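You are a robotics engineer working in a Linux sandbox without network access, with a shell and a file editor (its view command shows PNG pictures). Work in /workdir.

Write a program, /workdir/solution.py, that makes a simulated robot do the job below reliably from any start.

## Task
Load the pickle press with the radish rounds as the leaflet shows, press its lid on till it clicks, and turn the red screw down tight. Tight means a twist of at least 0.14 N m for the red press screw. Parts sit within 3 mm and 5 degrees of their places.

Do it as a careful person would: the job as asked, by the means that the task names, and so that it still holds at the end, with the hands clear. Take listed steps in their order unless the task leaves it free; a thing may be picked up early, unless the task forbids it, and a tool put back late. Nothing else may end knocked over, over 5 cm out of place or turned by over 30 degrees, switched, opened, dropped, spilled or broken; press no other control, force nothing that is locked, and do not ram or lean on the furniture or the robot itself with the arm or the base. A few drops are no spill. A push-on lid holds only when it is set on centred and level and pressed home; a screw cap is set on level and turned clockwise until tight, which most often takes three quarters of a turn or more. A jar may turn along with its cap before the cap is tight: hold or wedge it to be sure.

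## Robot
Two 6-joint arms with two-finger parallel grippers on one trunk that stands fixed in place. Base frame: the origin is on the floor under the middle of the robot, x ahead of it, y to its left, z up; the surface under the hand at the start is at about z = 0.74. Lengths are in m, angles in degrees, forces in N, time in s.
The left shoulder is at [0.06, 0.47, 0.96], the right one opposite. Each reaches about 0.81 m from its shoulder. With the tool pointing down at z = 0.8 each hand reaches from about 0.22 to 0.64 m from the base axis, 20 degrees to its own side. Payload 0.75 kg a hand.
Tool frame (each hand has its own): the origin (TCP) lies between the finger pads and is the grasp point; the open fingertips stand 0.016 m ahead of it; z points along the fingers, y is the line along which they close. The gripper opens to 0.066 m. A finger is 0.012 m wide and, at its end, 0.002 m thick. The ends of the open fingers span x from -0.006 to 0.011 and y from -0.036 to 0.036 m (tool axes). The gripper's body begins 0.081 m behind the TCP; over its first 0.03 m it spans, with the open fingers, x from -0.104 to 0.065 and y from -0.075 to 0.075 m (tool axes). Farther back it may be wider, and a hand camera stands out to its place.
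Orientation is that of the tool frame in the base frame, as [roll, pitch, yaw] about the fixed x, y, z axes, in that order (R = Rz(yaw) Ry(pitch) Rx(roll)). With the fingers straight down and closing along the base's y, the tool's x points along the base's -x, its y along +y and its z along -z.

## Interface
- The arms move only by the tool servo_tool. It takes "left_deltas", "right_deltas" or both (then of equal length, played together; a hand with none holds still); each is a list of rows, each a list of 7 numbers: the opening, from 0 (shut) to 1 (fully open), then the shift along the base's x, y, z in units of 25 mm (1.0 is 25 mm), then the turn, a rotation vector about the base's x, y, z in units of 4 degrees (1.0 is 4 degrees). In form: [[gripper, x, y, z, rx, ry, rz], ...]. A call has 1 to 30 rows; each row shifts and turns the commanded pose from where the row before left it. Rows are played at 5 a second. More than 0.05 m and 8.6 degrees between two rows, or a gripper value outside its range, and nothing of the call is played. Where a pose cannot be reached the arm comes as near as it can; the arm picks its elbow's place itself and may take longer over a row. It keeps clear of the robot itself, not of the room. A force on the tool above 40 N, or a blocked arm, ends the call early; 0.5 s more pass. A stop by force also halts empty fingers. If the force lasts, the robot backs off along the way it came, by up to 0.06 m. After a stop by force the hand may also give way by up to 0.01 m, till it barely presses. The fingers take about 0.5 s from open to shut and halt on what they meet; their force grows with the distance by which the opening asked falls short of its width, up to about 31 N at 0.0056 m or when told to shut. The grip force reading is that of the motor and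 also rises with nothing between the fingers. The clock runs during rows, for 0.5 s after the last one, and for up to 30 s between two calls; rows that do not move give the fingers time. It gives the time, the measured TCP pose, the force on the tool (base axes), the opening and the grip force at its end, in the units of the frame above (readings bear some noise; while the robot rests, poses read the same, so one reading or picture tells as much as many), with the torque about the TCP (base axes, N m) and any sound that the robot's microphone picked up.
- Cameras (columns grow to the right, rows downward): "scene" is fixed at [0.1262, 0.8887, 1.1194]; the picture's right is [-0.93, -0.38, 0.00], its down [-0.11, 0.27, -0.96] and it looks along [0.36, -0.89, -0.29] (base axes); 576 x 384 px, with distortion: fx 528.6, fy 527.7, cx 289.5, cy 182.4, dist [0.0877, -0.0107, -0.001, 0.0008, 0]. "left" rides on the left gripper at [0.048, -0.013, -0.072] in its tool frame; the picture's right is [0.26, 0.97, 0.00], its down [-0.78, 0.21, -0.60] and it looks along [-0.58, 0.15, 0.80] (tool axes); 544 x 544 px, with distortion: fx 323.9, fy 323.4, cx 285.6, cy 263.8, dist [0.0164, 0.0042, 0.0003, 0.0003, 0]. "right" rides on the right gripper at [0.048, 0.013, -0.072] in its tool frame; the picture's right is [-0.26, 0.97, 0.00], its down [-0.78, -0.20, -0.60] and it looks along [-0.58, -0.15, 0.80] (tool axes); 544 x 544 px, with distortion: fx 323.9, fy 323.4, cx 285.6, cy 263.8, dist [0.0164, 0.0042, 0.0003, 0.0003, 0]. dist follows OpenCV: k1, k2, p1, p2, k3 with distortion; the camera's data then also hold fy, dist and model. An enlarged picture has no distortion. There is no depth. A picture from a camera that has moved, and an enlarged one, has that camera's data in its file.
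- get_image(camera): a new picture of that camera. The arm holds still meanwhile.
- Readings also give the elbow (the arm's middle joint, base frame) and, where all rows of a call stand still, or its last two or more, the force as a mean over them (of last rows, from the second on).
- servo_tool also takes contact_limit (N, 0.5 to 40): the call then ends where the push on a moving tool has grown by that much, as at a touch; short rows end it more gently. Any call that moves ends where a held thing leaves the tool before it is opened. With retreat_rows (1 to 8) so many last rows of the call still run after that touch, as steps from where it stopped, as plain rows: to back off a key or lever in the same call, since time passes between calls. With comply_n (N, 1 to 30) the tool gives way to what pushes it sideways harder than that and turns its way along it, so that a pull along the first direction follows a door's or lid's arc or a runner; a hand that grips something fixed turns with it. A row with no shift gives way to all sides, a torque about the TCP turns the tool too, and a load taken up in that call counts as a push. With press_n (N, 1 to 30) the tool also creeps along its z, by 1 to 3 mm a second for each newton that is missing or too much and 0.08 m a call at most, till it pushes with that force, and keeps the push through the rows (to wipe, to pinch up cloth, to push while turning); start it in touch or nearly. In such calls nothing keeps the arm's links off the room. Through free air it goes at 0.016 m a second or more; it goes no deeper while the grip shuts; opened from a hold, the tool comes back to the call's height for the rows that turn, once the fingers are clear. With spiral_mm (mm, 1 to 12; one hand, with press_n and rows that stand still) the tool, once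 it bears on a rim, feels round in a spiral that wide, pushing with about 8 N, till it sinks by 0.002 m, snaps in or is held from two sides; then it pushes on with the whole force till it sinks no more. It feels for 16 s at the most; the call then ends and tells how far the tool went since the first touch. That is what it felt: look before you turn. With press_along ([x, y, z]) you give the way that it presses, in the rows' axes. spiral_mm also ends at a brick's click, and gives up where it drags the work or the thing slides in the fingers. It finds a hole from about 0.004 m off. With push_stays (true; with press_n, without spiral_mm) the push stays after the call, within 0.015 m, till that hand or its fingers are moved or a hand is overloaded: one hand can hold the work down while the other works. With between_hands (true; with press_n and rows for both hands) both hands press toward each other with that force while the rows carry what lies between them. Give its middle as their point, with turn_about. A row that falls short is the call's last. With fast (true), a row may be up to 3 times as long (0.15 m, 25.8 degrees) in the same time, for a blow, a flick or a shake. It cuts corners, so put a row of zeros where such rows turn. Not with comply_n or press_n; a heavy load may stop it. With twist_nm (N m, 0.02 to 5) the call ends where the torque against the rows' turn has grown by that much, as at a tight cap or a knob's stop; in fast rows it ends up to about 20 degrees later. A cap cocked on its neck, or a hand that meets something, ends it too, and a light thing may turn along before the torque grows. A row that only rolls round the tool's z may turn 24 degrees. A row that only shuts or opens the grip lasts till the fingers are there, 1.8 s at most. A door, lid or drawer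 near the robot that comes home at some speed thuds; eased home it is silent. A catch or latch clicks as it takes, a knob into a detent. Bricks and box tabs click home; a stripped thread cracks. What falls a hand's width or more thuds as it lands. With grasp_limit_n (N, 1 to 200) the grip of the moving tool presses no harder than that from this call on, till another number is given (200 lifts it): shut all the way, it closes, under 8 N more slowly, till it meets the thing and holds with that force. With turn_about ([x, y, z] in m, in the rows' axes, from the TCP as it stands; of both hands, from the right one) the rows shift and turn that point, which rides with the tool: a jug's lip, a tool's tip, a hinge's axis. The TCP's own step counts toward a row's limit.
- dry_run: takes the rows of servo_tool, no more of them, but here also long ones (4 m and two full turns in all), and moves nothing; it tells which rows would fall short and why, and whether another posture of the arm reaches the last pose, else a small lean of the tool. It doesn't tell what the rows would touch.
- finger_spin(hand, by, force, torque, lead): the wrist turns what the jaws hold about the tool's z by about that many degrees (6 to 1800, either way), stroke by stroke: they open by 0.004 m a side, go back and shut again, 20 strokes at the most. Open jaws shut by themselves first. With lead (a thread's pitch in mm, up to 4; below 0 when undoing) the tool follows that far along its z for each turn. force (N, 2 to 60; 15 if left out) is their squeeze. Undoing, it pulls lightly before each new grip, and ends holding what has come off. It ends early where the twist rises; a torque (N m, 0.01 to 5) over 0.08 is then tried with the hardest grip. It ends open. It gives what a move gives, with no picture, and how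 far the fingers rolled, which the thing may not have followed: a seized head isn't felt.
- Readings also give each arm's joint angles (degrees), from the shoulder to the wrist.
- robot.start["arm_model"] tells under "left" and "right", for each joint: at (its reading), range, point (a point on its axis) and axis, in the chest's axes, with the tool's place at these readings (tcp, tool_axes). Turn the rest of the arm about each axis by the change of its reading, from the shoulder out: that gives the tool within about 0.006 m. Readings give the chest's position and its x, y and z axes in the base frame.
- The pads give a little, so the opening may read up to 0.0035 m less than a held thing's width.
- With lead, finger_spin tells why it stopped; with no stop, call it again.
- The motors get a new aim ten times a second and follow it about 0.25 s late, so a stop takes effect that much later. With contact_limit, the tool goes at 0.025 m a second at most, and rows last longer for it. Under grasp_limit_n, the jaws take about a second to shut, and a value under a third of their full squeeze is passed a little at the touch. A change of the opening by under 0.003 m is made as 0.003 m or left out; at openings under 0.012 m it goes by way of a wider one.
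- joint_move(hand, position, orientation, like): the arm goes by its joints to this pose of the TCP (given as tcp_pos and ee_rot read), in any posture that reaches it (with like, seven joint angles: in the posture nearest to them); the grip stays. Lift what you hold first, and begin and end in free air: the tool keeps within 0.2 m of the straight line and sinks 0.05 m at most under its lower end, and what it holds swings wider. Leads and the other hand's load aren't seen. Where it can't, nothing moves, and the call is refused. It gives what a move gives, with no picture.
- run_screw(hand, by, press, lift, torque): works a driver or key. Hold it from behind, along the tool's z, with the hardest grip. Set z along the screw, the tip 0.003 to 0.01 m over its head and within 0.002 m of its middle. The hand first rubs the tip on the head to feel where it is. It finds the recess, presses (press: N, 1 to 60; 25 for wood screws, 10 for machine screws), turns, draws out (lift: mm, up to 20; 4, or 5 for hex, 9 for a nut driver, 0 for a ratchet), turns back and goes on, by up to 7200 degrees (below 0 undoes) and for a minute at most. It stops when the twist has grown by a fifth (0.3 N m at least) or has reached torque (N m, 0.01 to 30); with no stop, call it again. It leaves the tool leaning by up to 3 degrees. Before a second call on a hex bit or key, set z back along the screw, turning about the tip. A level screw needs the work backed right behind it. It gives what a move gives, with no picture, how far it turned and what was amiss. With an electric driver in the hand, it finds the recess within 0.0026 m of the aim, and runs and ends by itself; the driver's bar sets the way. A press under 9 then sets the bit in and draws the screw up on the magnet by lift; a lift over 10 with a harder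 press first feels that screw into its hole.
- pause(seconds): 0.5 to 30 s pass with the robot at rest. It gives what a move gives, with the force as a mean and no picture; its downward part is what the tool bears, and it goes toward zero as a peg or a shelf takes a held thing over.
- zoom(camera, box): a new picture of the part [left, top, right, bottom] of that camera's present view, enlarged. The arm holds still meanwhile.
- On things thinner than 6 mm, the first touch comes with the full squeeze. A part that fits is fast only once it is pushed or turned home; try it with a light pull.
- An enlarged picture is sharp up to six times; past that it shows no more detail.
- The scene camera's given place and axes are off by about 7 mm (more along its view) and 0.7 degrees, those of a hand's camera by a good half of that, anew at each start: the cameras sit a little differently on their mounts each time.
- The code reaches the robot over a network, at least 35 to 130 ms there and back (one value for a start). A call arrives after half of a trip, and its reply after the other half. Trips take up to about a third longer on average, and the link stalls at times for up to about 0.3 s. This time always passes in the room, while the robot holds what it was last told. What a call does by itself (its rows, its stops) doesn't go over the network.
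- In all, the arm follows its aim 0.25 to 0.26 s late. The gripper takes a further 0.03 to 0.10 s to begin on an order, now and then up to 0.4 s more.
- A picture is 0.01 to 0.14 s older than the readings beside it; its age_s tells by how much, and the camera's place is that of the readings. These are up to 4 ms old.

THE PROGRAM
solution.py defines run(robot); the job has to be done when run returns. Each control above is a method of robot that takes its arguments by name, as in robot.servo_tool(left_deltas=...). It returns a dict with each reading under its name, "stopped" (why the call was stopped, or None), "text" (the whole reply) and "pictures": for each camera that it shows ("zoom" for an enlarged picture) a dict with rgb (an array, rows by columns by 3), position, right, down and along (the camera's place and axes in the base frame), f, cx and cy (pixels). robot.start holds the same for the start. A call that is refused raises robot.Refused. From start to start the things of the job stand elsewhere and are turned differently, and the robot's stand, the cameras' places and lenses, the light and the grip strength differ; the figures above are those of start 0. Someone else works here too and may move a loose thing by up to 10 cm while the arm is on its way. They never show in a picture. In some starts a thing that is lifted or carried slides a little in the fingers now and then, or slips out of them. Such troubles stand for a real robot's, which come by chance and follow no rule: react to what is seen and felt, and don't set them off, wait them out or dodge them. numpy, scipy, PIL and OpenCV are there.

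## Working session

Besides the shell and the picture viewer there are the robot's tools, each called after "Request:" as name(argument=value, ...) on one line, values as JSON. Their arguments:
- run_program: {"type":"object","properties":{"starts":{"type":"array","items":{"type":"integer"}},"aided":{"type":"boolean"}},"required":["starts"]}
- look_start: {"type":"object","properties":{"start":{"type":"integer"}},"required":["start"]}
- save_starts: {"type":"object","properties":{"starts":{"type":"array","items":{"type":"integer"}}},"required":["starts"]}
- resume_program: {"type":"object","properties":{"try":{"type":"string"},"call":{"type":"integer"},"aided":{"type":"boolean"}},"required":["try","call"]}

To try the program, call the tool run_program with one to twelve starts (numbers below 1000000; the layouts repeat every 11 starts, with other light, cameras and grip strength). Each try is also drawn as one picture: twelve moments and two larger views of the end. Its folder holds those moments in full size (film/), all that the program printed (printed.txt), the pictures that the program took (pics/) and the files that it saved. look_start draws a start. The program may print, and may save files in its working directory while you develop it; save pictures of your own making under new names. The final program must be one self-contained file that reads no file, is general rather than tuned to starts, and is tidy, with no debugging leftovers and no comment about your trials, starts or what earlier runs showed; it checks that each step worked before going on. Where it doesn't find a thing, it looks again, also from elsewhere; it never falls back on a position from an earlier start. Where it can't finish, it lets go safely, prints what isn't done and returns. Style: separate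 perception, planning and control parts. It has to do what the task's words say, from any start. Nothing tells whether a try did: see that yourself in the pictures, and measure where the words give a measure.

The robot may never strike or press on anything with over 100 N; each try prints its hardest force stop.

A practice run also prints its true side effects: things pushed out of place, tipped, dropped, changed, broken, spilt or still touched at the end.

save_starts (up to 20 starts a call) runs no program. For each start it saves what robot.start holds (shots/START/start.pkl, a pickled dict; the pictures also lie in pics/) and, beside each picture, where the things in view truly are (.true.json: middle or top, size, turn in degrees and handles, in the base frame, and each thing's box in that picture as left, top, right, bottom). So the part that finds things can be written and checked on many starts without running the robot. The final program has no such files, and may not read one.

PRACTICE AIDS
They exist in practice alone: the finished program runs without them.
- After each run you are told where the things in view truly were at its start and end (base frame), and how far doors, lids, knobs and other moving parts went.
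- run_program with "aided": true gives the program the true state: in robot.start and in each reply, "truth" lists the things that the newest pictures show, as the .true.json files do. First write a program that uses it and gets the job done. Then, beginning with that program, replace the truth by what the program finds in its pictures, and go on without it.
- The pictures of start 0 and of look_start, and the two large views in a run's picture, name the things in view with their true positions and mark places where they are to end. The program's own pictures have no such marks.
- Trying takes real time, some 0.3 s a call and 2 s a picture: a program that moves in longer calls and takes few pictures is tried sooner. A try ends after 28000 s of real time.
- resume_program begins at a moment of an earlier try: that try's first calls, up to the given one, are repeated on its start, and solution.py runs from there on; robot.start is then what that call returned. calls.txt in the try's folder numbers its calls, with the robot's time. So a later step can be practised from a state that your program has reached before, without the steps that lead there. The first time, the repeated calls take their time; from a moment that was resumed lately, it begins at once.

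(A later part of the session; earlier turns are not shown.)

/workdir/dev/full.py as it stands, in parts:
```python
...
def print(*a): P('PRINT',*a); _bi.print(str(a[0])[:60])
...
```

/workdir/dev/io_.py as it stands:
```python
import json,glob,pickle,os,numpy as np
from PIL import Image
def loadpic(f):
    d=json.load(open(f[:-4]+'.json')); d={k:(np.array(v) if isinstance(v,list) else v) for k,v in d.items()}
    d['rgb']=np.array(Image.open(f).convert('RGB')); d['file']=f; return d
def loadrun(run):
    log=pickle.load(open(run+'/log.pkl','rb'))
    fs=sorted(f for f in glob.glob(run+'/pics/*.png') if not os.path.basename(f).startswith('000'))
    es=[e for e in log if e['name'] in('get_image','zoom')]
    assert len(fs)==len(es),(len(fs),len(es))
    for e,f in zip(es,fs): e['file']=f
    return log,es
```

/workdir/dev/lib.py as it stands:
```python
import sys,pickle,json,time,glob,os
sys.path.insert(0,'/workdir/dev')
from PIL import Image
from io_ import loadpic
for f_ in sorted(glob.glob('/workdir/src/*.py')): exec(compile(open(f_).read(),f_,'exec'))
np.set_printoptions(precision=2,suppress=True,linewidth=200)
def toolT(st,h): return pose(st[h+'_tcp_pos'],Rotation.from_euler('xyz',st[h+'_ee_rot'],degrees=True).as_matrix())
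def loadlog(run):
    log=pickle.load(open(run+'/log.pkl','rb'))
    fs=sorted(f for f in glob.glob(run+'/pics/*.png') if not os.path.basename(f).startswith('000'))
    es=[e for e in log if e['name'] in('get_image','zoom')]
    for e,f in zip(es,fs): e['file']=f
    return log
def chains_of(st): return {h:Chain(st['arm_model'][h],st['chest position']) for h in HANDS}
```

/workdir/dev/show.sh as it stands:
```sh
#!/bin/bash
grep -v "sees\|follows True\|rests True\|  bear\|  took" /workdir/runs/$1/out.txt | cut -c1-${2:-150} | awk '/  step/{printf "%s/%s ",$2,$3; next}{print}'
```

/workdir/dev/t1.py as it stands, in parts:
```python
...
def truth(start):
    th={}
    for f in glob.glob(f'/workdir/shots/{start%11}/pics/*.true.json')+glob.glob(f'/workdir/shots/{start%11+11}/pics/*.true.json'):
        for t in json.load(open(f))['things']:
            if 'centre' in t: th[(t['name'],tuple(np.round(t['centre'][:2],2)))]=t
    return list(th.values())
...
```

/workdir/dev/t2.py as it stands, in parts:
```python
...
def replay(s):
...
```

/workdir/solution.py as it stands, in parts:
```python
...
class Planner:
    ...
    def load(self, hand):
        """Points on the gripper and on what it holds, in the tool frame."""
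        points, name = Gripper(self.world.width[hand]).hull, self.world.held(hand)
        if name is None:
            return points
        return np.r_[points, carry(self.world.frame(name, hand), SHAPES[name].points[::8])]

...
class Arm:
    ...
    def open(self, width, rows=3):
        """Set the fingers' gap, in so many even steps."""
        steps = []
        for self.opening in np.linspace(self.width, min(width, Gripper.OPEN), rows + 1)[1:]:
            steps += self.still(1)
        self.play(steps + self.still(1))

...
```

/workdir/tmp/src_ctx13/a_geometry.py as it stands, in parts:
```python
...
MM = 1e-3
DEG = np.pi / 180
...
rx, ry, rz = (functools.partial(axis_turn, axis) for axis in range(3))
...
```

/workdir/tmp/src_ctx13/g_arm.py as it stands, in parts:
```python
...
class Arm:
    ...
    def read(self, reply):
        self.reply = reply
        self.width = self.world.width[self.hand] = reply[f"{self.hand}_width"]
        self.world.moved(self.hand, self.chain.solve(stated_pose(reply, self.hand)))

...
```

Request:
run_program(starts=[245,246,247,248,249,250,251,252,253,254,255])

```text
start 245: the program ran to its end; ended at 1027 s after 536 calls; force stops 0; side effects: none; picture: runs/061_start245/film.png
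truly, at the start (base frame, m): pickle press tub middle [0.449, 0.043, 0.773], turned -88.0 degrees; drain rack middle [0.298, 0.035, 0.753], turned -81.0 degrees; pressure plate middle [0.304, 0.199, 0.751], turned 167.0 degrees; radish round middle [0.273, -0.114, 0.757], turned 139.0 degrees; radish round middle [0.367, -0.078, 0.759], turned -88.0 degrees; radish round middle [0.529, -0.056, 0.759], turned 107.0 degrees; radish round middle [0.608, 0.203, 0.751], turned -8.0 degrees; pickle press lid middle [0.453, 0.193, 0.757], turned -90.0 degrees; red press screw middle [0.638, 0.069, 0.761], turned -177.0 degrees; steel tea infuser middle [0.283, -0.18, 0.762], turned -90.0 degrees; tea ball middle [0.353, -0.18, 0.751], turned -90.0 degrees; blue guest cup middle [0.423, -0.18, 0.773], turned -90.0 degrees; radish dish middle [0.401, -0.077, 0.744], turned -88.0 degrees; wooden saucer middle [0.523, -0.18, 0.746], turned -90.0 degrees; pink napkin middle [0.367, -0.38, 0.746], its own corners [[0.253, -0.289, 0.744], [0.266, -0.533, 0.753], [0.369, -0.306, 0.745], [0.502, -0.274, 0.744]], 66% lying open; blue cup lid middle [0.62, -0.21, 0.755], turned -90.0 degrees
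truly, at the end (base frame, m): pickle press tub middle [0.455, 0.047, 0.773], turned -94.0 degrees; drain rack middle [0.456, 0.047, 0.756], turned -94.0 degrees; pressure plate middle [0.455, 0.047, 0.783], turned -94.0 degrees; radish round middle [0.486, 0.074, 0.761], turned -110.0 degrees; radish round middle [0.429, 0.078, 0.761], turned 42.0 degrees; radish round middle [0.425, 0.022, 0.761], turned 35.0 degrees; pickle press lid middle [0.455, 0.047, 0.816], turned -94.0 degrees; red press screw middle [0.455, 0.047, 0.823], turned 41.0 degrees; pink napkin middle [0.367, -0.38, 0.746], its own corners [[0.253, -0.289, 0.744], [0.266, -0.533, 0.753], [0.369, -0.306, 0.745], [0.502, -0.274, 0.744]], 66% lying open; steel tea infuser middle [0.283, -0.18, 0.762], turned -90.0 degrees; blue guest cup middle [0.423, -0.18, 0.773], turned -90.0 degrees; wooden saucer middle [0.523, -0.18, 0.746], turned -90.0 degrees; radish dish middle [0.401, -0.077, 0.744], turned -88.0 degrees
the lid is not where it was; trying again
The press is loaded, its lid has clicked and the screw is ti

start 246: the program ran to its end; ended at 984 s after 506 calls; force stops 0; side effects: none; picture: runs/061_start246/film.png
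truly, at the start (base frame, m): pickle press tub middle [0.453, -0.055, 0.773], turned -90.0 degrees; drain rack middle [0.314, -0.051, 0.753], turned -95.0 degrees; pressure plate middle [0.401, 0.082, 0.751], turned -4.0 degrees; radish round middle [0.281, -0.158, 0.759], turned -94.0 degrees; radish round middle [0.35, -0.162, 0.759], turned -94.0 degrees; radish round middle [0.465, -0.19, 0.759], turned -97.0 degrees; radish round middle [0.613, -0.119, 0.751], turned 125.0 degrees; pickle press lid middle [0.593, 0.125, 0.757], turned 176.0 degrees; red press screw middle [0.622, -0.21, 0.761], turned -108.0 degrees; steel tea infuser middle [0.283, -0.28, 0.762], turned -90.0 degrees; screw holder middle [0.565, 0.02, 0.755], turned -90.0 degrees; tea ball middle [0.353, -0.28, 0.751], turned -90.0 degrees; radish dish middle [0.384, -0.164, 0.744], turned -94.0 degrees; blue guest cup middle [0.423, -0.28, 0.773], turned -90.0 degrees; wooden saucer middle [0.523, -0.28, 0.746], turned -90.0 degrees
truly, at the end (base frame, m): pickle press tub middle [0.448, -0.055, 0.773], turned -93.0 degrees; drain rack middle [0.449, -0.054, 0.756], turned -93.0 degrees; pressure plate middle [0.449, -0.056, 0.783], turned -3.0 degrees; radish round middle [0.478, -0.028, 0.761], turned 145.0 degrees; radish round middle [0.422, -0.025, 0.761], turned -93.0 degrees; pickle press lid middle [0.448, -0.055, 0.816], turned 177.0 degrees; red press screw middle [0.448, -0.055, 0.823], turned 42.0 degrees; steel tea infuser middle [0.283, -0.28, 0.762], turned -90.0 degrees; pink napkin middle [0.367, -0.48, 0.746], its own corners [[0.253, -0.389, 0.744], [0.266, -0.633, 0.753], [0.369, -0.406, 0.745], [0.502, -0.374, 0.744]], 66% lying open; tea ball middle [0.353,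 -0.28, 0.751], turned -90.0 degrees; blue guest cup middle [0.423, -0.28, 0.773], turned -90.0 degrees; radish dish middle [0.384, -0.165, 0.744], turned -94.0 degrees; wooden saucer middle [0.523, -0.28, 0.746], turned -90.0 degrees
The press is loaded, its lid has clicked and the screw is ti

start 247: the program ran to its end; ended at 1006 s after 516 calls; force stops 0; side effects: none; picture: runs/061_start247/film.png
truly, at the start (base frame, m): pickle press tub middle [0.453, -0.055, 0.773], turned -90.0 degrees; drain rack middle [0.312, -0.057, 0.753], turned -80.0 degrees; pressure plate middle [0.297, 0.082, 0.751], turned -99.0 degrees; radish round middle [0.317, -0.179, 0.759], turned 179.0 degrees; radish round middle [0.383, -0.182, 0.759], turned -9.0 degrees; radish round middle [0.56, -0.09, 0.751], turned 122.0 degrees; radish round middle [0.582, -0.16, 0.751], turned 82.0 degrees; pickle press lid middle [0.442, 0.088, 0.757], turned -92.0 degrees; red press screw middle [0.558, -0.029, 0.761], turned -121.0 degrees; blue guest cup middle [0.423, -0.28, 0.773], turned -90.0 degrees; steel tea infuser middle [0.283, -0.28, 0.762], turned -90.0 degrees; tea ball middle [0.353, -0.28, 0.751], turned -90.0 degrees; screw holder middle [0.565, 0.02, 0.755], turned -90.0 degrees; radish dish middle [0.378, -0.178, 0.744], turned -84.0 degrees; wooden saucer middle [0.523, -0.28, 0.746], turned -90.0 degrees; pink napkin middle [0.367, -0.48, 0.746], its own corners [[0.253, -0.389, 0.744], [0.266, -0.633, 0.753], [0.369, -0.406, 0.745], [0.502, -0.374, 0.744]], 66% lying open
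truly, at the end (base frame, m): pickle press tub middle [0.453, -0.057, 0.773], turned -94.0 degrees; drain rack middle [0.454, -0.057, 0.756], turned -94.0 degrees; pressure plate middle [0.454, -0.058, 0.783], turned 176.0 degrees; radish round middle [0.43, -0.027, 0.761], turned -12.0 degrees; radish round middle [0.484, -0.032, 0.761], turned 127.0 degrees; pickle press lid middle [0.453, -0.057, 0.816], turned 176.0 degrees; red press screw middle [0.453, -0.057, 0.823], turned -18.0 degrees; steel tea infuser middle [0.283, -0.28, 0.762], turned -90.0 degrees; pink napkin middle [0.367, -0.48, 0.746], its own corners [[0.253, -0.389, 0.744], [0.266, -0.633, 0.753], [0.369, -0.406, 0.745], [0.502, -0.374, 0.744]], 66% lying open; blue guest cup middle [0.423, -0.28, 0.773], turned -90.0 degrees; radish dish middle [0.378, -0.178, 0.744], turned -84.0 degrees; wooden saucer middle [0.523, -0.28, 0.746], turned -90.0 degrees; blue cup lid middle [0.62, -0.31, 0.755], turned -90.0 degrees
The press is loaded, its lid has clicked and the screw is ti

start 248: the program ran to its end; ended at 1020 s after 532 calls; force stops 0; side effects: none; picture: runs/061_start248/film.png
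truly, at the start (base frame, m): pickle press tub middle [0.44, -0.047, 0.773], turned -91.0 degrees; drain rack middle [0.29, -0.04, 0.753], turned -90.0 degrees; pressure plate middle [0.313, 0.108, 0.751], turned -88.0 degrees; radish round middle [0.3, -0.215, 0.758], turned -3.0 degrees; radish round middle [0.354, -0.146, 0.757], turned 3.0 degrees; radish round middle [0.614, -0.055, 0.751], turned 176.0 degrees; radish round middle [0.606, -0.171, 0.751], turned -25.0 degrees; pickle press lid middle [0.453, 0.112, 0.757], turned -87.0 degrees; red press screw middle [0.423, -0.169, 0.769], turned -101.0 degrees; blue guest cup middle [0.423, -0.28, 0.773], turned -90.0 degrees; steel tea infuser middle [0.283, -0.28, 0.762], turned -90.0 degrees; tea ball middle [0.353, -0.28, 0.751], turned -90.0 degrees; screw holder middle [0.565, 0.02, 0.755], turned -90.0 degrees; radish dish middle [0.39, -0.177, 0.744], turned -86.0 degrees; wooden saucer middle [0.523, -0.28, 0.746], turned -90.0 degrees; pink napkin middle [0.367, -0.48, 0.746], its own corners [[0.253, -0.389, 0.744], [0.266, -0.633, 0.753], [0.369, -0.406, 0.745], [0.502, -0.374, 0.744]], 66% lying open
truly, at the end (base frame, m): pickle press tub middle [0.442, -0.049, 0.773], turned -95.0 degrees; drain rack middle [0.443, -0.049, 0.756], turned -95.0 degrees; pressure plate middle [0.443, -0.048, 0.783], turned 175.0 degrees; radish round middle [0.467, -0.079, 0.761], turned 109.0 degrees; radish round middle [0.413, -0.075, 0.761], turned -73.0 degrees; pickle press lid middle [0.442, -0.049, 0.816], turned 175.0 degrees; red press screw middle [0.442, -0.049, 0.823], turned 176.0 degrees; steel tea infuser middle [0.283, -0.28, 0.762], turned -90.0 degrees; pink napkin middle [0.367,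 -0.48, 0.746], its own corners [[0.253, -0.389, 0.744], [0.266, -0.633, 0.753], [0.369, -0.406, 0.745], [0.502, -0.374, 0.744]], 66% lying open; tea ball middle [0.353, -0.28, 0.751], turned -90.0 degrees; blue guest cup middle [0.423, -0.28, 0.773], turned -90.0 degrees; radish dish middle [0.39, -0.177, 0.744], turned -86.0 degrees; wooden saucer middle [0.523, -0.28, 0.746], turned -90.0 degrees; blue cup lid middle [0.62, -0.31, 0.755], turned -90.0 degrees
The press is loaded, its lid has clicked and the screw is ti

start 249: the program ran to its end; ended at 1190 s after 603 calls; force stops 0; side effects: none; picture: runs/061_start249/film.png
truly, at the start (base frame, m): pickle press tub middle [0.49, -0.1, 0.773], turned -6.0 degrees; drain rack middle [0.349, -0.101, 0.753], turned 11.0 degrees; pressure plate middle [0.37, 0.044, 0.751], turned -92.0 degrees; radish round middle [0.352, -0.22, 0.759], turned -94.0 degrees; radish round middle [0.421, -0.225, 0.759], turned -94.0 degrees; radish round middle [0.676, -0.217, 0.751], turned 157.0 degrees; radish round middle [0.558, -0.22, 0.759], turned -1.0 degrees; pickle press lid middle [0.5, 0.053, 0.757], turned -89.0 degrees; red press screw middle [0.645, -0.137, 0.761], turned -4.0 degrees; blue guest cup middle [0.473, -0.33, 0.773], turned -90.0 degrees; steel tea infuser middle [0.333, -0.33, 0.762], turned -90.0 degrees; tea ball middle [0.403, -0.33, 0.751], turned -90.0 degrees; radish dish middle [0.455, -0.228, 0.744], turned -94.0 degrees; wooden saucer middle [0.573, -0.33, 0.746], turned -90.0 degrees; pink napkin middle [0.417, -0.53, 0.746], its own corners [[0.303, -0.439, 0.744], [0.316, -0.683, 0.753], [0.419, -0.456, 0.745], [0.552, -0.424, 0.744]], 66% lying open;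 blue cup lid middle [0.67, -0.36, 0.755], turned -90.0 degrees
truly, at the end (base frame, m): pickle press tub middle [0.489, -0.103, 0.773], turned -5.0 degrees; drain rack middle [0.488, -0.102, 0.756], turned -5.0 degrees; pressure plate middle [0.49, -0.104, 0.783], turned 175.0 degrees; radish round middle [0.513, -0.134, 0.761], turned -11.0 degrees; radish round middle [0.457, -0.128, 0.761], turned -87.0 degrees; radish round middle [0.463, -0.073, 0.761], turned -117.0 degrees; radish round middle [0.518, -0.078, 0.761], turned 132.0 degrees; pickle press lid middle [0.489, -0.103, 0.816], turned -5.0 degrees; red press screw middle [0.489, -0.103, 0.823], turned 54.0 degrees; steel tea infuser middle [0.333, -0.33, 0.762], turned -90.0 degrees; tea ball middle [0.403, -0.33, 0.751], turned -90.0 degrees; pink napkin middle [0.417, -0.53, 0.746], its own corners [[0.303, -0.439, 0.744], [0.316, -0.683, 0.753], [0.419, -0.456, 0.745], [0.552, -0.424, 0.744]], 66% lying open; blue guest cup middle [0.473, -0.33, 0.773], turned -90.0 degrees; radish dish middle [0.455, -0.228, 0.744], turned -94.0 degrees; wooden saucer middle [0.573, -0.33, 0.746], turned -90.0 degrees
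the right arm was stopped: right hand out of reach, approach
The press is loaded, its lid has clicked and the screw is ti

start 250: the program ran to its end; ended at 1088 s after 576 calls; force stops 0; side effects: none; picture: runs/061_start250/film.png
truly, at the start (base frame, m): pickle press tub middle [0.461, 0.049, 0.773], turned -90.0 degrees; drain rack middle [0.295, 0.044, 0.753], turned -83.0 degrees; pressure plate middle [0.313, 0.212, 0.751], turned -91.0 degrees; radish round middle [0.288, -0.072, 0.759], turned 30.0 degrees; radish round middle [0.462, -0.094, 0.759], turned 118.0 degrees; radish round middle [0.631, 0.167, 0.751], turned 95.0 degrees; radish round middle [0.551, -0.09, 0.759], turned -164.0 degrees; pickle press lid middle [0.445, 0.214, 0.757], turned -92.0 degrees; red press screw middle [0.634, 0.083, 0.761], turned -145.0 degrees; steel tea infuser middle [0.283, -0.18, 0.762], turned -90.0 degrees; tea ball middle [0.353, -0.18, 0.751], turned -90.0 degrees; radish dish middle [0.423, -0.072, 0.744], turned -95.0 degrees; blue guest cup middle [0.423, -0.18, 0.773], turned -90.0 degrees; wooden saucer middle [0.523, -0.18, 0.746], turned -90.0 degrees; screw holder middle [0.565, 0.12, 0.755], turned -90.0 degrees; pink napkin middle [0.367, -0.38, 0.746], its own corners [[0.253, -0.289, 0.744], [0.266, -0.533, 0.753], [0.369, -0.306, 0.745], [0.502, -0.274, 0.744]], 66% lying open
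truly, at the end (base frame, m): pickle press tub middle [0.456, 0.056, 0.773], turned -92.0 degrees; drain rack middle [0.457, 0.055, 0.756], turned -92.0 degrees; pressure plate middle [0.457, 0.055, 0.783], turned -2.0 degrees; radish round middle [0.429, 0.085, 0.761], turned 23.0 degrees; radish round middle [0.485, 0.083, 0.761], turned 107.0 degrees; pickle press lid middle [0.456, 0.056, 0.816], turned -92.0 degrees; red press screw middle [0.456, 0.056, 0.823], turned 118.0 degrees; pink napkin middle [0.367, -0.38, 0.746], its own corners [[0.253, -0.289, 0.744], [0.266, -0.533, 0.753], [0.369, -0.306, 0.745], [0.502, -0.274, 0.744]], 66% lying open; steel tea infuser middle [0.283, -0.18, 0.762], turned -90.0 degrees; tea ball middle [0.353, -0.18, 0.751], turned -90.0 degrees; blue guest cup middle [0.423, -0.18, 0.773], turned -90.0 degrees; wooden saucer middle [0.523, -0.18, 0.746], turned -90.0 degrees
The press is loaded, its lid has clicked and the screw is ti

start 251: the program ran to its end; ended at 1200 s after 609 calls; force stops 0; side effects: none; picture: runs/061_start251/film.png
truly, at the start (base frame, m): pickle press tub middle [0.454, 0.149, 0.773], turned -90.0 degrees; drain rack middle [0.305, 0.178, 0.753], turned -85.0 degrees; pressure plate middle [0.294, 0.315, 0.751], turned -96.0 degrees; radish round middle [0.308, 0.049, 0.759], turned 173.0 degrees; radish round middle [0.382, -0.003, 0.756], turned 103.0 degrees; radish round middle [0.626, 0.146, 0.751], turned -80.0 degrees; radish round middle [0.602, 0.052, 0.751], turned -97.0 degrees; pickle press lid middle [0.448, 0.297, 0.757], turned -94.0 degrees; red press screw middle [0.506, 0.034, 0.769], turned 161.0 degrees; steel tea infuser middle [0.283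, -0.08, 0.762], turned -90.0 degrees; blue guest cup middle [0.423, -0.08, 0.773], turned -90.0 degrees; tea ball middle [0.353, -0.08, 0.751], turned -90.0 degrees; radish dish middle [0.401, 0.032, 0.744], turned -92.0 degrees; wooden saucer middle [0.523, -0.08, 0.746], turned -90.0 degrees; pink napkin middle [0.367, -0.28, 0.746], its own corners [[0.253, -0.189, 0.744], [0.266, -0.433, 0.753], [0.369, -0.206, 0.745], [0.502, -0.174, 0.744]], 66% lying open; blue cup lid middle [0.62, -0.11, 0.755], turned -90.0 degrees
truly, at the end (base frame, m): pickle press tub middle [0.456, 0.154, 0.773], turned -92.0 degrees; drain rack middle [0.455, 0.153, 0.756], turned 88.0 degrees; pressure plate middle [0.456, 0.154, 0.783], turned -92.0 degrees; radish round middle [0.428, 0.182, 0.761], turned 170.0 degrees; radish round middle [0.484, 0.179, 0.761], turned -179.0 degrees; radish round middle [0.426, 0.127, 0.761], turned 162.0 degrees; pickle press lid middle [0.456, 0.154, 0.816], turned 177.0 degrees; red press screw middle [0.456, 0.154, 0.823], turned -3.0 degrees; pink napkin middle [0.367, -0.28, 0.746], its own corners [[0.253, -0.189, 0.744], [0.266, -0.433, 0.753], [0.369, -0.206, 0.745], [0.502, -0.174, 0.744]], 66% lying open; steel tea infuser middle [0.283, -0.08, 0.762], turned -90.0 degrees; tea ball middle [0.353, -0.08, 0.751], turned -90.0 degrees; screw holder middle [0.565, 0.22, 0.755], turned -90.0 degrees; blue guest cup middle [0.423, -0.08, 0.773], turned -90.0 degrees
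the fingers couldn't close on the rack; trying again
the radish 3 slipped out of the fingers; trying again
The press is loaded, its lid has clicked and the screw is ti

start 252: the program ran to its end; ended at 1067 s after 552 calls; force stops 0; side effects: none; picture: runs/061_start252/film.png
truly, at the start (base frame, m): pickle press tub middle [0.453, 0.095, 0.773], turned -90.0 degrees; drain rack middle [0.303, 0.104, 0.753], turned -92.0 degrees; pressure plate middle [0.285, 0.246, 0.751], turned 162.0 degrees; radish round middle [0.287, -0.057, 0.758], turned 60.0 degrees; radish round middle [0.361, -0.025, 0.759], turned -90.0 degrees; radish round middle [0.614, 0.081, 0.751], turned -164.0 degrees; radish round middle [0.545, -0.036, 0.755], turned 153.0 degrees; pickle press lid middle [0.454, 0.246, 0.757], turned -85.0 degrees; red press screw middle [0.595, 0.273, 0.761], turned 59.0 degrees; radish dish middle [0.395, -0.025, 0.744], turned -90.0 degrees; steel tea infuser middle [0.283, -0.13, 0.762], turned -90.0 degrees; blue guest cup middle [0.423, -0.13, 0.773], turned -90.0 degrees; tea ball middle [0.353, -0.13, 0.751], turned -90.0 degrees; wooden saucer middle [0.523, -0.13, 0.746], turned -90.0 degrees; screw holder middle [0.565, 0.17, 0.755], turned -90.0 degrees; blue cup lid middle [0.62, -0.16, 0.755], turned -90.0 degrees
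truly, at the end (base frame, m): pickle press tub middle [0.451, 0.102, 0.773], turned -91.0 degrees; drain rack middle [0.452, 0.101, 0.756], turned -91.0 degrees; pressure plate middle [0.451, 0.103, 0.783], turned 89.0 degrees; radish round middle [0.425, 0.13, 0.761], turned 42.0 degrees; radish round middle [0.48, 0.128, 0.761], turned -121.0 degrees; pickle press lid middle [0.451, 0.102, 0.816], turned 179.0 degrees; red press screw middle [0.451, 0.102, 0.823], turned -16.0 degrees; pink napkin middle [0.367, -0.33, 0.746], its own corners [[0.253, -0.239, 0.744], [0.266, -0.483, 0.753], [0.369, -0.256, 0.745], [0.502, -0.224, 0.744]], 66% lying open; steel tea infuser middle [0.283, -0.13, 0.762], turned -90.0 degrees; tea ball middle [0.353, -0.13, 0.751], turned -90.0 degrees; blue guest cup middle [0.423, -0.13, 0.773], turned -90.0 degrees
The press is loaded, its lid has clicked and the screw is ti

start 253: the program ran to its end; ended at 1121 s after 597 calls; force stops 0; side effects: none; picture: runs/061_start253/film.png
truly, at the start (base frame, m): pickle press tub middle [0.441, 0.082, 0.773], turned -90.0 degrees; drain rack middle [0.31, 0.095, 0.753], turned -88.0 degrees; pressure plate middle [0.314, 0.222, 0.751], turned -88.0 degrees; radish round middle [0.35, -0.068, 0.755], turned -105.0 degrees; radish round middle [0.576, 0.023, 0.751], turned 79.0 degrees; radish round middle [0.408, -0.05, 0.759], turned -90.0 degrees; radish round middle [0.58, -0.048, 0.751], turned 79.0 degrees; pickle press lid middle [0.455, 0.261, 0.757], turned -86.0 degrees; red press screw middle [0.598, 0.239, 0.761], turned 84.0 degrees; steel tea infuser middle [0.283, -0.13, 0.762], turned -90.0 degrees; tea ball middle [0.353, -0.13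, 0.751], turned -90.0 degrees; radish dish middle [0.395, -0.025, 0.744], turned -90.0 degrees; blue guest cup middle [0.423, -0.13, 0.773], turned -90.0 degrees; screw holder middle [0.565, 0.17, 0.755], turned -90.0 degrees; wooden saucer middle [0.523, -0.13, 0.746], turned -90.0 degrees; pink napkin middle [0.367, -0.33, 0.746], its own corners [[0.253, -0.239, 0.744], [0.266, -0.483, 0.753], [0.369, -0.256, 0.745], [0.502, -0.224, 0.744]], 66% lying open
truly, at the end (base frame, m): pickle press tub middle [0.441, 0.079, 0.773], turned -93.0 degrees; drain rack middle [0.443, 0.078, 0.756], turned -93.0 degrees; pressure plate middle [0.443, 0.079, 0.783], turned -94.0 degrees; radish round middle [0.471, 0.106, 0.761], turned 169.0 degrees; radish round middle [0.416, 0.108, 0.761], turned -157.0 degrees; pickle press lid middle [0.441, 0.079, 0.816], turned 177.0 degrees; red press screw middle [0.441, 0.079, 0.823], turned -18.0 degrees; pink napkin middle [0.367, -0.33, 0.746], its own corners [[0.253, -0.239, 0.744], [0.266, -0.483, 0.753], [0.369, -0.256, 0.745], [0.502, -0.224, 0.744]], 66% lying open; steel tea infuser middle [0.283, -0.13, 0.762], turned -90.0 degrees; tea ball middle [0.353, -0.13, 0.751], turned -90.0 degrees; blue guest cup middle [0.423, -0.13, 0.773], turned -90.0 degrees
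The press is loaded, its lid has clicked and the screw is ti

start 254: the program ran to its end; ended at 1189 s after 645 calls; force stops 0; side effects: none; picture: runs/061_start254/film.png
truly, at the start (base frame, m): pickle press tub middle [0.446, -0.045, 0.773], turned -94.0 degrees; drain rack middle [0.291, -0.038, 0.753], turned -94.0 degrees; pressure plate middle [0.29, 0.115, 0.751], turned -91.0 degrees; radish round middle [0.269, -0.178, 0.757], turned -29.0 degrees; radish round middle [0.377, -0.164, 0.759], turned -92.0 degrees; radish round middle [0.479, -0.181, 0.759], turned 114.0 degrees; radish round middle [0.56, -0.192, 0.755], turned -51.0 degrees; pickle press lid middle [0.45, 0.113, 0.757], turned -79.0 degrees; red press screw middle [0.609, -0.101, 0.761], turned 30.0 degrees; blue guest cup middle [0.423, -0.28, 0.773], turned -90.0 degrees; steel tea infuser middle [0.283, -0.28, 0.762], turned -90.0 degrees; tea ball middle [0.353, -0.28, 0.751], turned -90.0 degrees; radish dish middle [0.412, -0.165, 0.744], turned -92.0 degrees; wooden saucer middle [0.523, -0.28, 0.746], turned -90.0 degrees; pink napkin middle [0.367, -0.48, 0.746], its own corners [[0.253, -0.389, 0.744], [0.266, -0.633, 0.753], [0.369, -0.406, 0.745], [0.502, -0.374, 0.744]], 66% lying open; screw holder middle [0.565, 0.02, 0.755], turned -90.0 degrees
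truly, at the end (base frame, m): pickle press tub middle [0.45, -0.044, 0.773], turned -99.0 degrees; drain rack middle [0.45, -0.044, 0.756], turned -99.0 degrees; pressure plate middle [0.451, -0.045, 0.783], turned -99.0 degrees; radish round middle [0.474, -0.076, 0.761], turned 129.0 degrees; radish round middle [0.417, -0.068, 0.761], turned -179.0 degrees; radish round middle [0.427, -0.013, 0.761], turned 101.0 degrees; pickle press lid middle [0.45, -0.044, 0.816], turned -9.0 degrees; red press screw middle [0.45, -0.044, 0.823], turned -9.0 degrees; steel tea infuser middle [0.283, -0.28, 0.762], turned -90.0 degrees; pink napkin middle [0.367, -0.48, 0.746], its own corners [[0.253, -0.389, 0.744], [0.266, -0.633, 0.753], [0.369, -0.406, 0.745], [0.502, -0.374, 0.744]], 66% lying open; tea ball middle [0.353, -0.28, 0.751], turned -90.0 degrees; blue guest cup middle [0.423, -0.28, 0.773], turned -90.0 degrees; wooden saucer middle [0.523, -0.28, 0.746], turned -90.0 degrees; radish dish middle [0.412, -0.165, 0.744], turned -92.0 degrees
The press is loaded, its lid has clicked and the screw is ti

start 255: the program ran to its end; ended at 1059 s after 558 calls; force stops 0; side effects: none; picture: runs/061_start255/film.png
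truly, at the start (base frame, m): pickle press tub middle [0.454, -0.046, 0.773], turned -84.0 degrees; drain rack middle [0.29, -0.053, 0.753], turned -90.0 degrees; pressure plate middle [0.303, 0.091, 0.751], turned 165.0 degrees; radish round middle [0.288, -0.162, 0.759], turned -91.0 degrees; radish round middle [0.358, -0.181, 0.759], turned -21.0 degrees; radish round middle [0.426, -0.164, 0.759], turned -91.0 degrees; radish round middle [0.606, -0.184, 0.751], turned 175.0 degrees; pickle press lid middle [0.458, 0.105, 0.757], turned -96.0 degrees; red press screw middle [0.611, -0.1, 0.761], turned -22.0 degrees; blue guest cup middle [0.423, -0.28, 0.773], turned -90.0 degrees; tea ball middle [0.353, -0.28, 0.751], turned -90.0 degrees; steel tea infuser middle [0.283, -0.28, 0.762], turned -90.0 degrees; screw holder middle [0.565, 0.02, 0.755], turned -90.0 degrees; radish dish middle [0.392, -0.164, 0.744], turned -91.0 degrees; wooden saucer middle [0.523, -0.28, 0.746], turned -90.0 degrees; pink napkin middle [0.367, -0.48, 0.746], its own corners [[0.253, -0.389, 0.744], [0.266, -0.633, 0.753], [0.369, -0.406, 0.745], [0.502, -0.374, 0.744]], 66% lying open
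truly, at the end (base frame, m): pickle press tub middle [0.458, -0.047, 0.773], turned -86.0 degrees; drain rack middle [0.458, -0.046, 0.756], turned -85.0 degrees; pressure plate middle [0.457, -0.047, 0.783], turned 94.0 degrees; radish round middle [0.428, -0.02, 0.761], turned -87.0 degrees; radish round middle [0.483, -0.017, 0.761], turned -112.0 degrees; pickle press lid middle [0.458, -0.047, 0.816], turned -176.0 degrees; red press screw middle [0.458, -0.047, 0.823], turned 49.0 degrees; steel tea infuser middle [0.283, -0.28, 0.762], turned -90.0 degrees; pink napkin middle [0.367, -0.48, 0.746], its own corners [[0.253, -0.389, 0.744], [0.266, -0.633, 0.753], [0.369, -0.406, 0.745], [0.502, -0.374, 0.744]], 66% lying open; tea ball middle [0.353, -0.28, 0.751], turned -90.0 degrees; blue guest cup middle [0.423, -0.28, 0.773], turned -90.0 degrees; radish dish middle [0.392, -0.164, 0.744], turned -91.0 degrees; wooden saucer middle [0.523, -0.28, 0.746], turned -90.0 degrees; blue cup lid middle [0.62, -0.31, 0.755], turned -90.0 degrees
The press is loaded, its lid has clicked and the screw is ti
```

```bash
cd /workdir && export OMP_NUM_THREADS=1; cat > dev/chk.py <<'E'
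# usage: chk.py < lines "start tubx tuby yaw | rackx racky | platex platey | rx ry ..." (mm)
import sys,numpy as np
for l in sys.stdin:
    if not l.strip(): continue
    a,rack,plate,r=[np.array(p.split(),float) for p in l.split('|')]
    c,y=a[1:3],np.radians(a[3]); R=np.array([[np.cos(y),-np.sin(y)],[np.sin(y),np.cos(y)]])
    p=(r.reshape(-1,2)-c)@R; m=p-28*np.sign(p); k=(rack-c)@R
    print(int(a[0]),'rounds',np.round(np.linalg.norm(m,axis=1),1),'from rack',np.round(np.linalg.norm(m-k,axis=1),1),'rack %.1f plate %.1f'%(np.linalg.norm(rack-c),np.linalg.norm(plate-c)))
E
python3 dev/chk.py <<'E'
245 455 47 -94 | 456 47 | 455 47 | 486 74 429 78 425 22
246 448 -55 -93 | 449 -54 | 449 -56 | 478 -28 422 -25
247 453 -57 -94 | 454 -57 | 454 -58 | 430 -27 484 -32
248 442 -49 -95 | 443 -49 | 443 -48 | 467 -79 413 -75
249 489 -103 -5 | 488 -102 | 490 -104 | 513 -134 457 -128 463 -73 518 -78
250 456 56 -92 | 457 55 | 457 55 | 429 85 485 83
251 456 154 -92 | 455 153 | 456 154 | 428 182 484 179 426 127
252 451 102 -91 | 452 101 | 451 103 | 425 130 480 128
253 441 79 -93 | 443 78 | 443 79 | 471 106 416 108
254 450 -44 -99 | 450 -44 | 451 -45 | 474 -76 417 -68 427 -13
255 458 -47 -86 | 458 -46 | 457 -47 | 428 -20 483 -17
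E
for d in runs/061_*; do echo "== $d $(grep -c ' stroke' $d/out.txt) strokes, last: $(grep ' stroke' $d/out.txt | tail -1 | sed 's/.*\]//') drags $(grep -c DRAG $d/out.txt) fingers $(grep FINGERS $d/out.txt | awk '{printf "%s ",$5}') maxleave $(grep LEAVE $d/out.txt | sed 's/.*} *\[//; s/\]//' | awk '{v=$2<0?-$2:$2; if(v>m)m=v}END{print m}') $(grep LEAVE $d/out.txt | grep -vc True)"; grep "PRINT" $d/out.txt | grep -v "is loaded" | cut -c1-260; done
```

```text
245 rounds [1.5 1.1 1. ] from rack [1.  1.5 1.5] rack 1.0 plate 0.0
246 rounds [0.8 0.8] from rack [0.7 0.7] rack 1.4 plate 1.4
247 rounds [3.  1.5] from rack [2. 1.] rack 1.0 plate 1.4
248 rounds [0.6 1.4] from rack [1.5 0.6] rack 1.0 plate 1.4
249 rounds [1.6 1.7 0.6 1.4] from rack [1.7 0.9 1.4 1.5] rack 1.4 plate 1.4
250 rounds [0. 0.] from rack [1.4 1.4] rack 1.4 plate 1.4
251 rounds [1.4 2.2 1. ] from rack [0. 1. 1.] rack 1.4 plate 0.0
252 rounds [1.6 1.6] from rack [0.7 0.7] rack 1.4 plate 1.0
253 rounds [0.8 1.6] from rack [2.1 0.8] rack 2.2 plate 2.0
254 rounds [0.7 1.2 1.1] from rack [0.7 1.2 1.1] rack 0.0 plate 1.4
255 rounds [1. 1.] from rack [0.1 1.3] rack 1.0 plate 1.0
== runs/061_start245 8 strokes, last:  0.29 -55 0.25 drags 1 fingers 0.95 0.96  maxleave 0.8 0
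PRINT the lid is not where it was; trying again
== runs/061_start246 8 strokes, last:  0.41 -25 0.41000000000000003 drags 2 fingers 0.94 0.95  maxleave 1.8 0
== runs/061_start247 8 strokes, last:  0.35 -25 0.35 drags 1 fingers 0.96 0.95  maxleave 2.4 0
== runs/061_start248 8 strokes, last:  0.55 -37 0.5499999999999999 drags 2 fingers 0.95 0.95  maxleave 2.5 0
== runs/061_start249 8 strokes, last:  0.49 -44 0.49 drags 6 fingers 0.94 0.93  maxleave 1 0
PRINT the right arm was stopped: right hand out of reach, approached as far as the arm can; trying again
== runs/061_start250 8 strokes, last:  0.48 -73 0.48 drags 5 fingers 0.96 0.94  maxleave 2.1 0
== runs/061_start251 8 strokes, last:  0.48 -64 0.48000000000000004 drags 3 fingers 0.81 0.81 0.79 0.94  maxleave 2.3 0
PRINT the fingers couldn't close on the rack; trying again
PRINT the radish 3 slipped out of the fingers; trying again
== runs/061_start252 8 strokes, last:  0.46 -59 0.46 drags 1 fingers 0.94 0.95  maxleave 2.8 0
== runs/061_start253 8 strokes, last:  0.39 -57 0.39 drags 3 fingers 0.90 0.94  maxleave 1.5 0
== runs/061_start254 8 strokes, last:  0.42 -90 0.42000000000000004 drags 3 fingers 0.95 0.94  maxleave 0.7 0
== runs/061_start255 8 strokes, last:  0.36 -31 0.36 drags 4 fingers 0.96 0.92  maxleave 1.1 0
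```

```bash
cd /workdir && export OMP_NUM_THREADS=1; dev/show.sh 061_start247 170 | grep -v "  roll\|FINGERS" | sed 's/^[-0-9.\/ ]*\[/[/' | sed -n '/MARK lay_round/,$p' | head -80
```

```text
MARK lay_round radish 4 call 45
[45] TAKE radish 4 4.4 right radish head 0 vert 16 
[66]   inspect {'radish 4': True} [array([28.8, 28.4, 10.3,  0.4, -0.6,  0. ])]
RAD right 19.1 -0.0 -15.6 3.6 2.6 0.5 0.3 -0.4 -1.0 1.3 True
MARK lay_round radish 3 call 66
[66] TAKE radish 3 4.6 right radish head 90 vert 19 
[88]   inspect {'radish 3': True} [array([ 30. , -27.6,  10.5,  -0.1,  -0.2,  -0. ])]
RAD right 15.9 1.7 -20.2 4.9 3.5 -0.3 0.2 -1.6 -1.0 1.4 True
[88] DRAG radish 3
[111]   inspect {'radish 3': True} [array([ 28.8, -28.3,  10.3,   1. ,   0.1,  -0. ])]
MARK lay_round radish 2 call 111
[111] TAKE radish 2 3.7 right radish head 0 vert 2 
[130]   inspect {'radish 2': True} [array([-27.3,  29.1,  10.4,   1.4,  -0.4,   0. ])]
RAD right 22.1 1.2 -0.1 6.1 3.2 0.2 -0.5 -0.3 1.0 1.4 True
MARK lay_round radish 1 call 130
[130] TAKE radish 1 4.1 right radish head 0 vert 2 
[154]   inspect {'radish 1': True} [array([-27.3, -27.6,  10.5,  -0.5,  -1.8,   0. ])]
RAD right 16.0 0.2 1.1 3.5 2.9 0.2 -0.2 -0.3 1.0 1.4 True
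MARK cover_rounds plate call 154
[157]   inspect {'radish 1': True, 'radish 2': True, 'radish 3': True, 'radish 4': True} [array([-27.2, -27.7,  10.5,  -0.5,  -2.1,   0. ]), array([-27.1,  28.9,  10.2,  
[157] TAKE plate 0.2 right plate head 110 vert 10 
[183]   inspect {'plate': True} [array([ -1.2,  -0.3,  31.4,   0.3,  -0.3, -89.8])]
MARK lay_out screw call 183
MARK insert lid call 183
[183] TAKE lid 1.1 left lid head 20 vert 25 
[210]   inspect {'lid': True} [array([ -0. ,  -0. ,  59.6,   0.4,  -0.3, -89.9])]
MARK press_lid lid call 210
[218] servo_tool {'heard': 'snap'}
MARK stand_screw screw call 220
[220] TAKE screw 11.8 left faces head -119 vert 43 stop
[230] PUT_DOWN left
[237] TAKE screw 1.9 left screw head -30 vert 33 
[265]   inspect {'screw': True} [array([  0.1,   0.1, 107.2,   0.2,  -0.5,   1.3])]
MARK tighten screw call 265
[279]   SEIZE wanted [-0. -0.] got [-1.3 -1.1] line [-0.49 -0.87]
[287]   stroke [0.7 0.5] 0.0 155 0.020000000000000018
[290]   LEAVE {'lid': True} [-1.1 -1.5  3.3]
[301]   SEIZE wanted [1.3 1.1] got [-0.8 -1. ] line [ 0.21 -0.98]
[309]   stroke [1.3 1.8] 0.0 153 0.01999999999999999
[312]   LEAVE {'lid': True} [-0.5 -1.1  3.4]
[328]   SEIZE wanted [2.1 2.1] got [ 0.2 -1.1] line [ 0.24 -0.97]
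[336]   stroke [0.9 2.4] 0.0 152 -0.010000000000000009
[339]   LEAVE {'lid': True} [ 1.1 -1.   1.1]
[356]   SEIZE wanted [2.  3.2] got [0.4 0.4] line [ 0.25 -0.97]
[364]   stroke [1.5 2.9] 0.0 151 0.01999999999999999
[367]   LEAVE {'lid': True} [2.6 0.7 2.7]
[382]   SEIZE wanted [1.6 2.8] got [-0.3 -0.5] line [ 0.27 -0.96]
[390]   stroke [1.5 3. ] 0.0 150 0.04000000000000001
[393]   LEAVE {'lid': True} [ 0.2 -1.5  5. ]
[407]   SEIZE wanted [1.9 3.2] got [ 0.2 -0.1] line [ 0.29 -0.96]
[416]   stroke [1.  2.8] 0.0 155 0.01999999999999999
[419]   LEAVE {'lid': True} [ 0.9 -0.2 -0.3]
[441]   SEIZE wanted [1.7 3.3] got [-0.8 -1.3] line [ 0.19 -0.98]
[449]   stroke [1.2 3.3] 0.0 154 -0.030000000000000013
[452]   LEAVE {'lid': True} [-0.8  0.3  5.4]
[474]   SEIZE wanted [2.5 4.5] got [ 0.7 -1.4] line [ 0.21 -0.98]
[505]   stroke [0.  3.3] 0.35 -25 0.35
[508]   LEAVE {'lid': True} [-2.5  2.4  2.8]
PRINT The press is loaded, its lid has clicked and the screw is tight.
[511] LET_GO
END 516
```

View /workdir/runs/061_start247/film.png

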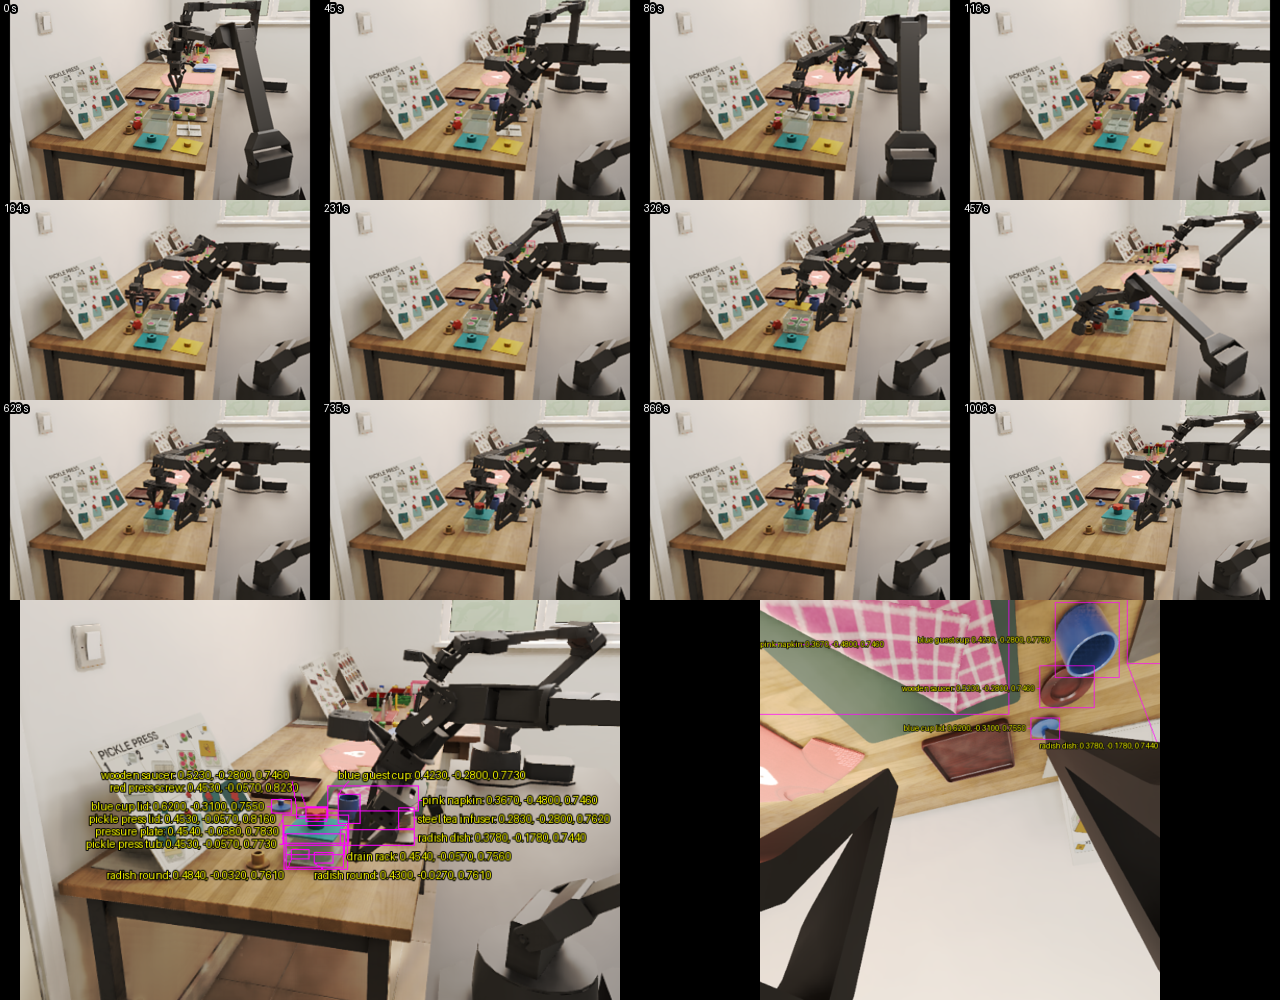

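```bash
cd /workdir && export OMP_NUM_THREADS=1; cat > dev/replay.py <<'E'
# usage: replay.py run_folder first last -> solution.py that replays those calls and saves the truth
import sys,pickle,zlib,base64
log=pickle.load(open(sys.argv[1]+'/log.pkl','rb')); a,b=map(int,sys.argv[2:4])
calls=[(e['n'],e['name'],e['args']) for e in log[a+1:b+1]]
open('/workdir/solution.py','w').write(f'''import pickle,zlib,base64
def run(robot):
    out=[({a},robot.start.get("truth"))]
    for n,name,k in pickle.loads(zlib.decompress(base64.b64decode({base64.b64encode(zlib.compress(pickle.dumps(calls))).decode()!r}))):
        r=getattr(robot,name)(**k); out.append((n,r.get("truth")))
    pickle.dump(out,open("truth.pkl","wb"))
''')
E
python3 dev/replay.py runs/061_start247 130 516; ls -la solution.py
```

```text
-rw-r--r-- 1 agent agent 96139 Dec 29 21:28 solution.py
```

Request:
resume_program(try="061_start247", call=130, aided=true)

```text
start 247: the program ran to its end; ended at 995 s after 386 calls; force stops 0; side effects: none; picture: runs/062_start247/film.png
truly, at the start (base frame, m): pickle press tub middle [0.453, -0.055, 0.773], turned -90.0 degrees; drain rack middle [0.312, -0.057, 0.753], turned -80.0 degrees; pressure plate middle [0.297, 0.082, 0.751], turned -99.0 degrees; radish round middle [0.317, -0.179, 0.759], turned 179.0 degrees; radish round middle [0.383, -0.182, 0.759], turned -9.0 degrees; radish round middle [0.56, -0.09, 0.751], turned 122.0 degrees; radish round middle [0.582, -0.16, 0.751], turned 82.0 degrees; pickle press lid middle [0.442, 0.088, 0.757], turned -92.0 degrees; red press screw middle [0.558, -0.029, 0.761], turned -121.0 degrees; blue guest cup middle [0.423, -0.28, 0.773], turned -90.0 degrees; steel tea infuser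 middle [0.283, -0.28, 0.762], turned -90.0 degrees; tea ball middle [0.353, -0.28, 0.751], turned -90.0 degrees; screw holder middle [0.565, 0.02, 0.755], turned -90.0 degrees; radish dish middle [0.378, -0.178, 0.744], turned -84.0 degrees; wooden saucer middle [0.523, -0.28, 0.746], turned -90.0 degrees; pink napkin middle [0.367, -0.48, 0.746], its own corners [[0.253, -0.389, 0.744], [0.266, -0.633, 0.753], [0.369, -0.406, 0.745], [0.502, -0.374, 0.744]], 66% lying open
truly, at the end (base frame, m): pickle press tub middle [0.454, -0.058, 0.773], turned -95.0 degrees; drain rack middle [0.454, -0.057, 0.756], turned -95.0 degrees; pressure plate middle [0.453, -0.057, 0.783], turned 175.0 degrees; radish round middle [0.429, -0.027, 0.761], turned -13.0 degrees; radish round middle [0.484, -0.032, 0.761], turned 126.0 degrees; pickle press lid middle [0.454, -0.058, 0.816], turned 175.0 degrees; red press screw middle [0.454, -0.058, 0.823], turned -21.0 degrees; steel tea infuser middle [0.283, -0.28, 0.762], turned -90.0 degrees; pink napkin middle [0.367, -0.48, 0.746], its own corners [[0.253, -0.389, 0.744], [0.266, -0.633, 0.753], [0.369, -0.406, 0.745], [0.502, -0.374, 0.744]], 66% lying open; blue guest cup middle [0.423, -0.28, 0.773], turned -90.0 degrees; radish dish middle [0.378, -0.178, 0.744], turned -84.0 degrees; wooden saucer middle [0.523, -0.28, 0.746], turned -90.0 degrees; blue cup lid middle [0.62, -0.31, 0.755], turned -90.0 degrees
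```

```bash
cd /workdir && export OMP_NUM_THREADS=1; python3 - <<'E'
exec(open('/workdir/dev/lib.py').read())
T=pickle.load(open('runs/062_start247/truth.pkl','rb'))
rows=[];ns=[]
for n,tr0 in T:
    tr=lambda k:[t for t in tr0 or [] if t['name']==k]
    if not tr('pickle press tub'): continue
    t=tr('pickle press tub')[0]; c=np.array(t['centre']); R=rz((t['yaw']+90)*DEG)[:2,:2]; row=np.full((6,2),np.nan)
    for r in tr('radish round'):
        p=(np.array(r['centre'])-c)[:2]@R/MM
        if abs(p).max()<50: row[int((p>0)@[1,2])]=p-28*np.sign(p)
    for r in tr('drain rack'): row[4]=(np.array(r['centre'])-c)[:2]@R/MM
    row[5]=c[:2]/MM
    rows.append(row); ns.append(n)
rows=np.array(rows); ns=np.array(ns)
import warnings; warnings.simplefilter('ignore')
for a,b in [(150,160),(160,176),(180,200),(200,220),(220,275),(275,330),(330,390),(390,450),(450,517)]:
    m=np.nanmean(rows[(ns>=a)&(ns<b)],0); print(a,b,*[np.round(x,1) for x in m])
E
```

```text
150 160 [1. 2.] [-0. -1.] [-0.  0.] [-0.  0.] [0. 1.] [451. -56.]
160 176 [1.1 2. ] [-0. -1.] [-0.  0.] [-0.  0.] [0. 1.] [451. -56.]
180 200 [2. 2.] [-0. -1.] [-0.  0.] [-0.  0.] [0. 1.] [451. -56.]
200 220 [2. 2.] [ 0.9 -0.2] [-0.  0.] [-0.  0.] [0.9 1. ] [451.  -56.8]
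220 275 [2.  2.3] [ 0.7 -0. ] [-0.  0.] [-0. -0.] [0.7 1.3] [451. -57.]
275 330 [1.8 2.3] [ 0.1 -0.9] [ 0.4 -0.2] [-0.2 -0.8] [0.2 0.9] [449.5 -58.3]
330 390 [1.8 2.2] [ 0.5 -0.7] [0.5 0.1] [-0.  -0.6] [0.4 0.7] [447.6 -60.8]
390 450 [1.5 2.4] [ 0.  -0.6] [-0.  0.] [-0.5 -0.2] [0.1 0.9] [447.6 -61. ]
450 517 [1.8 2.4] [ 0.1 -0.5] [0.4 0.3] [-0.2 -0.4] [0.4 1. ] [451.3 -59.9]
```

```bash
cd /workdir && cat > solution.py <<'E'
def run(robot):
    robot.get_image(camera="scene")
E
```

```text
(no output)
```

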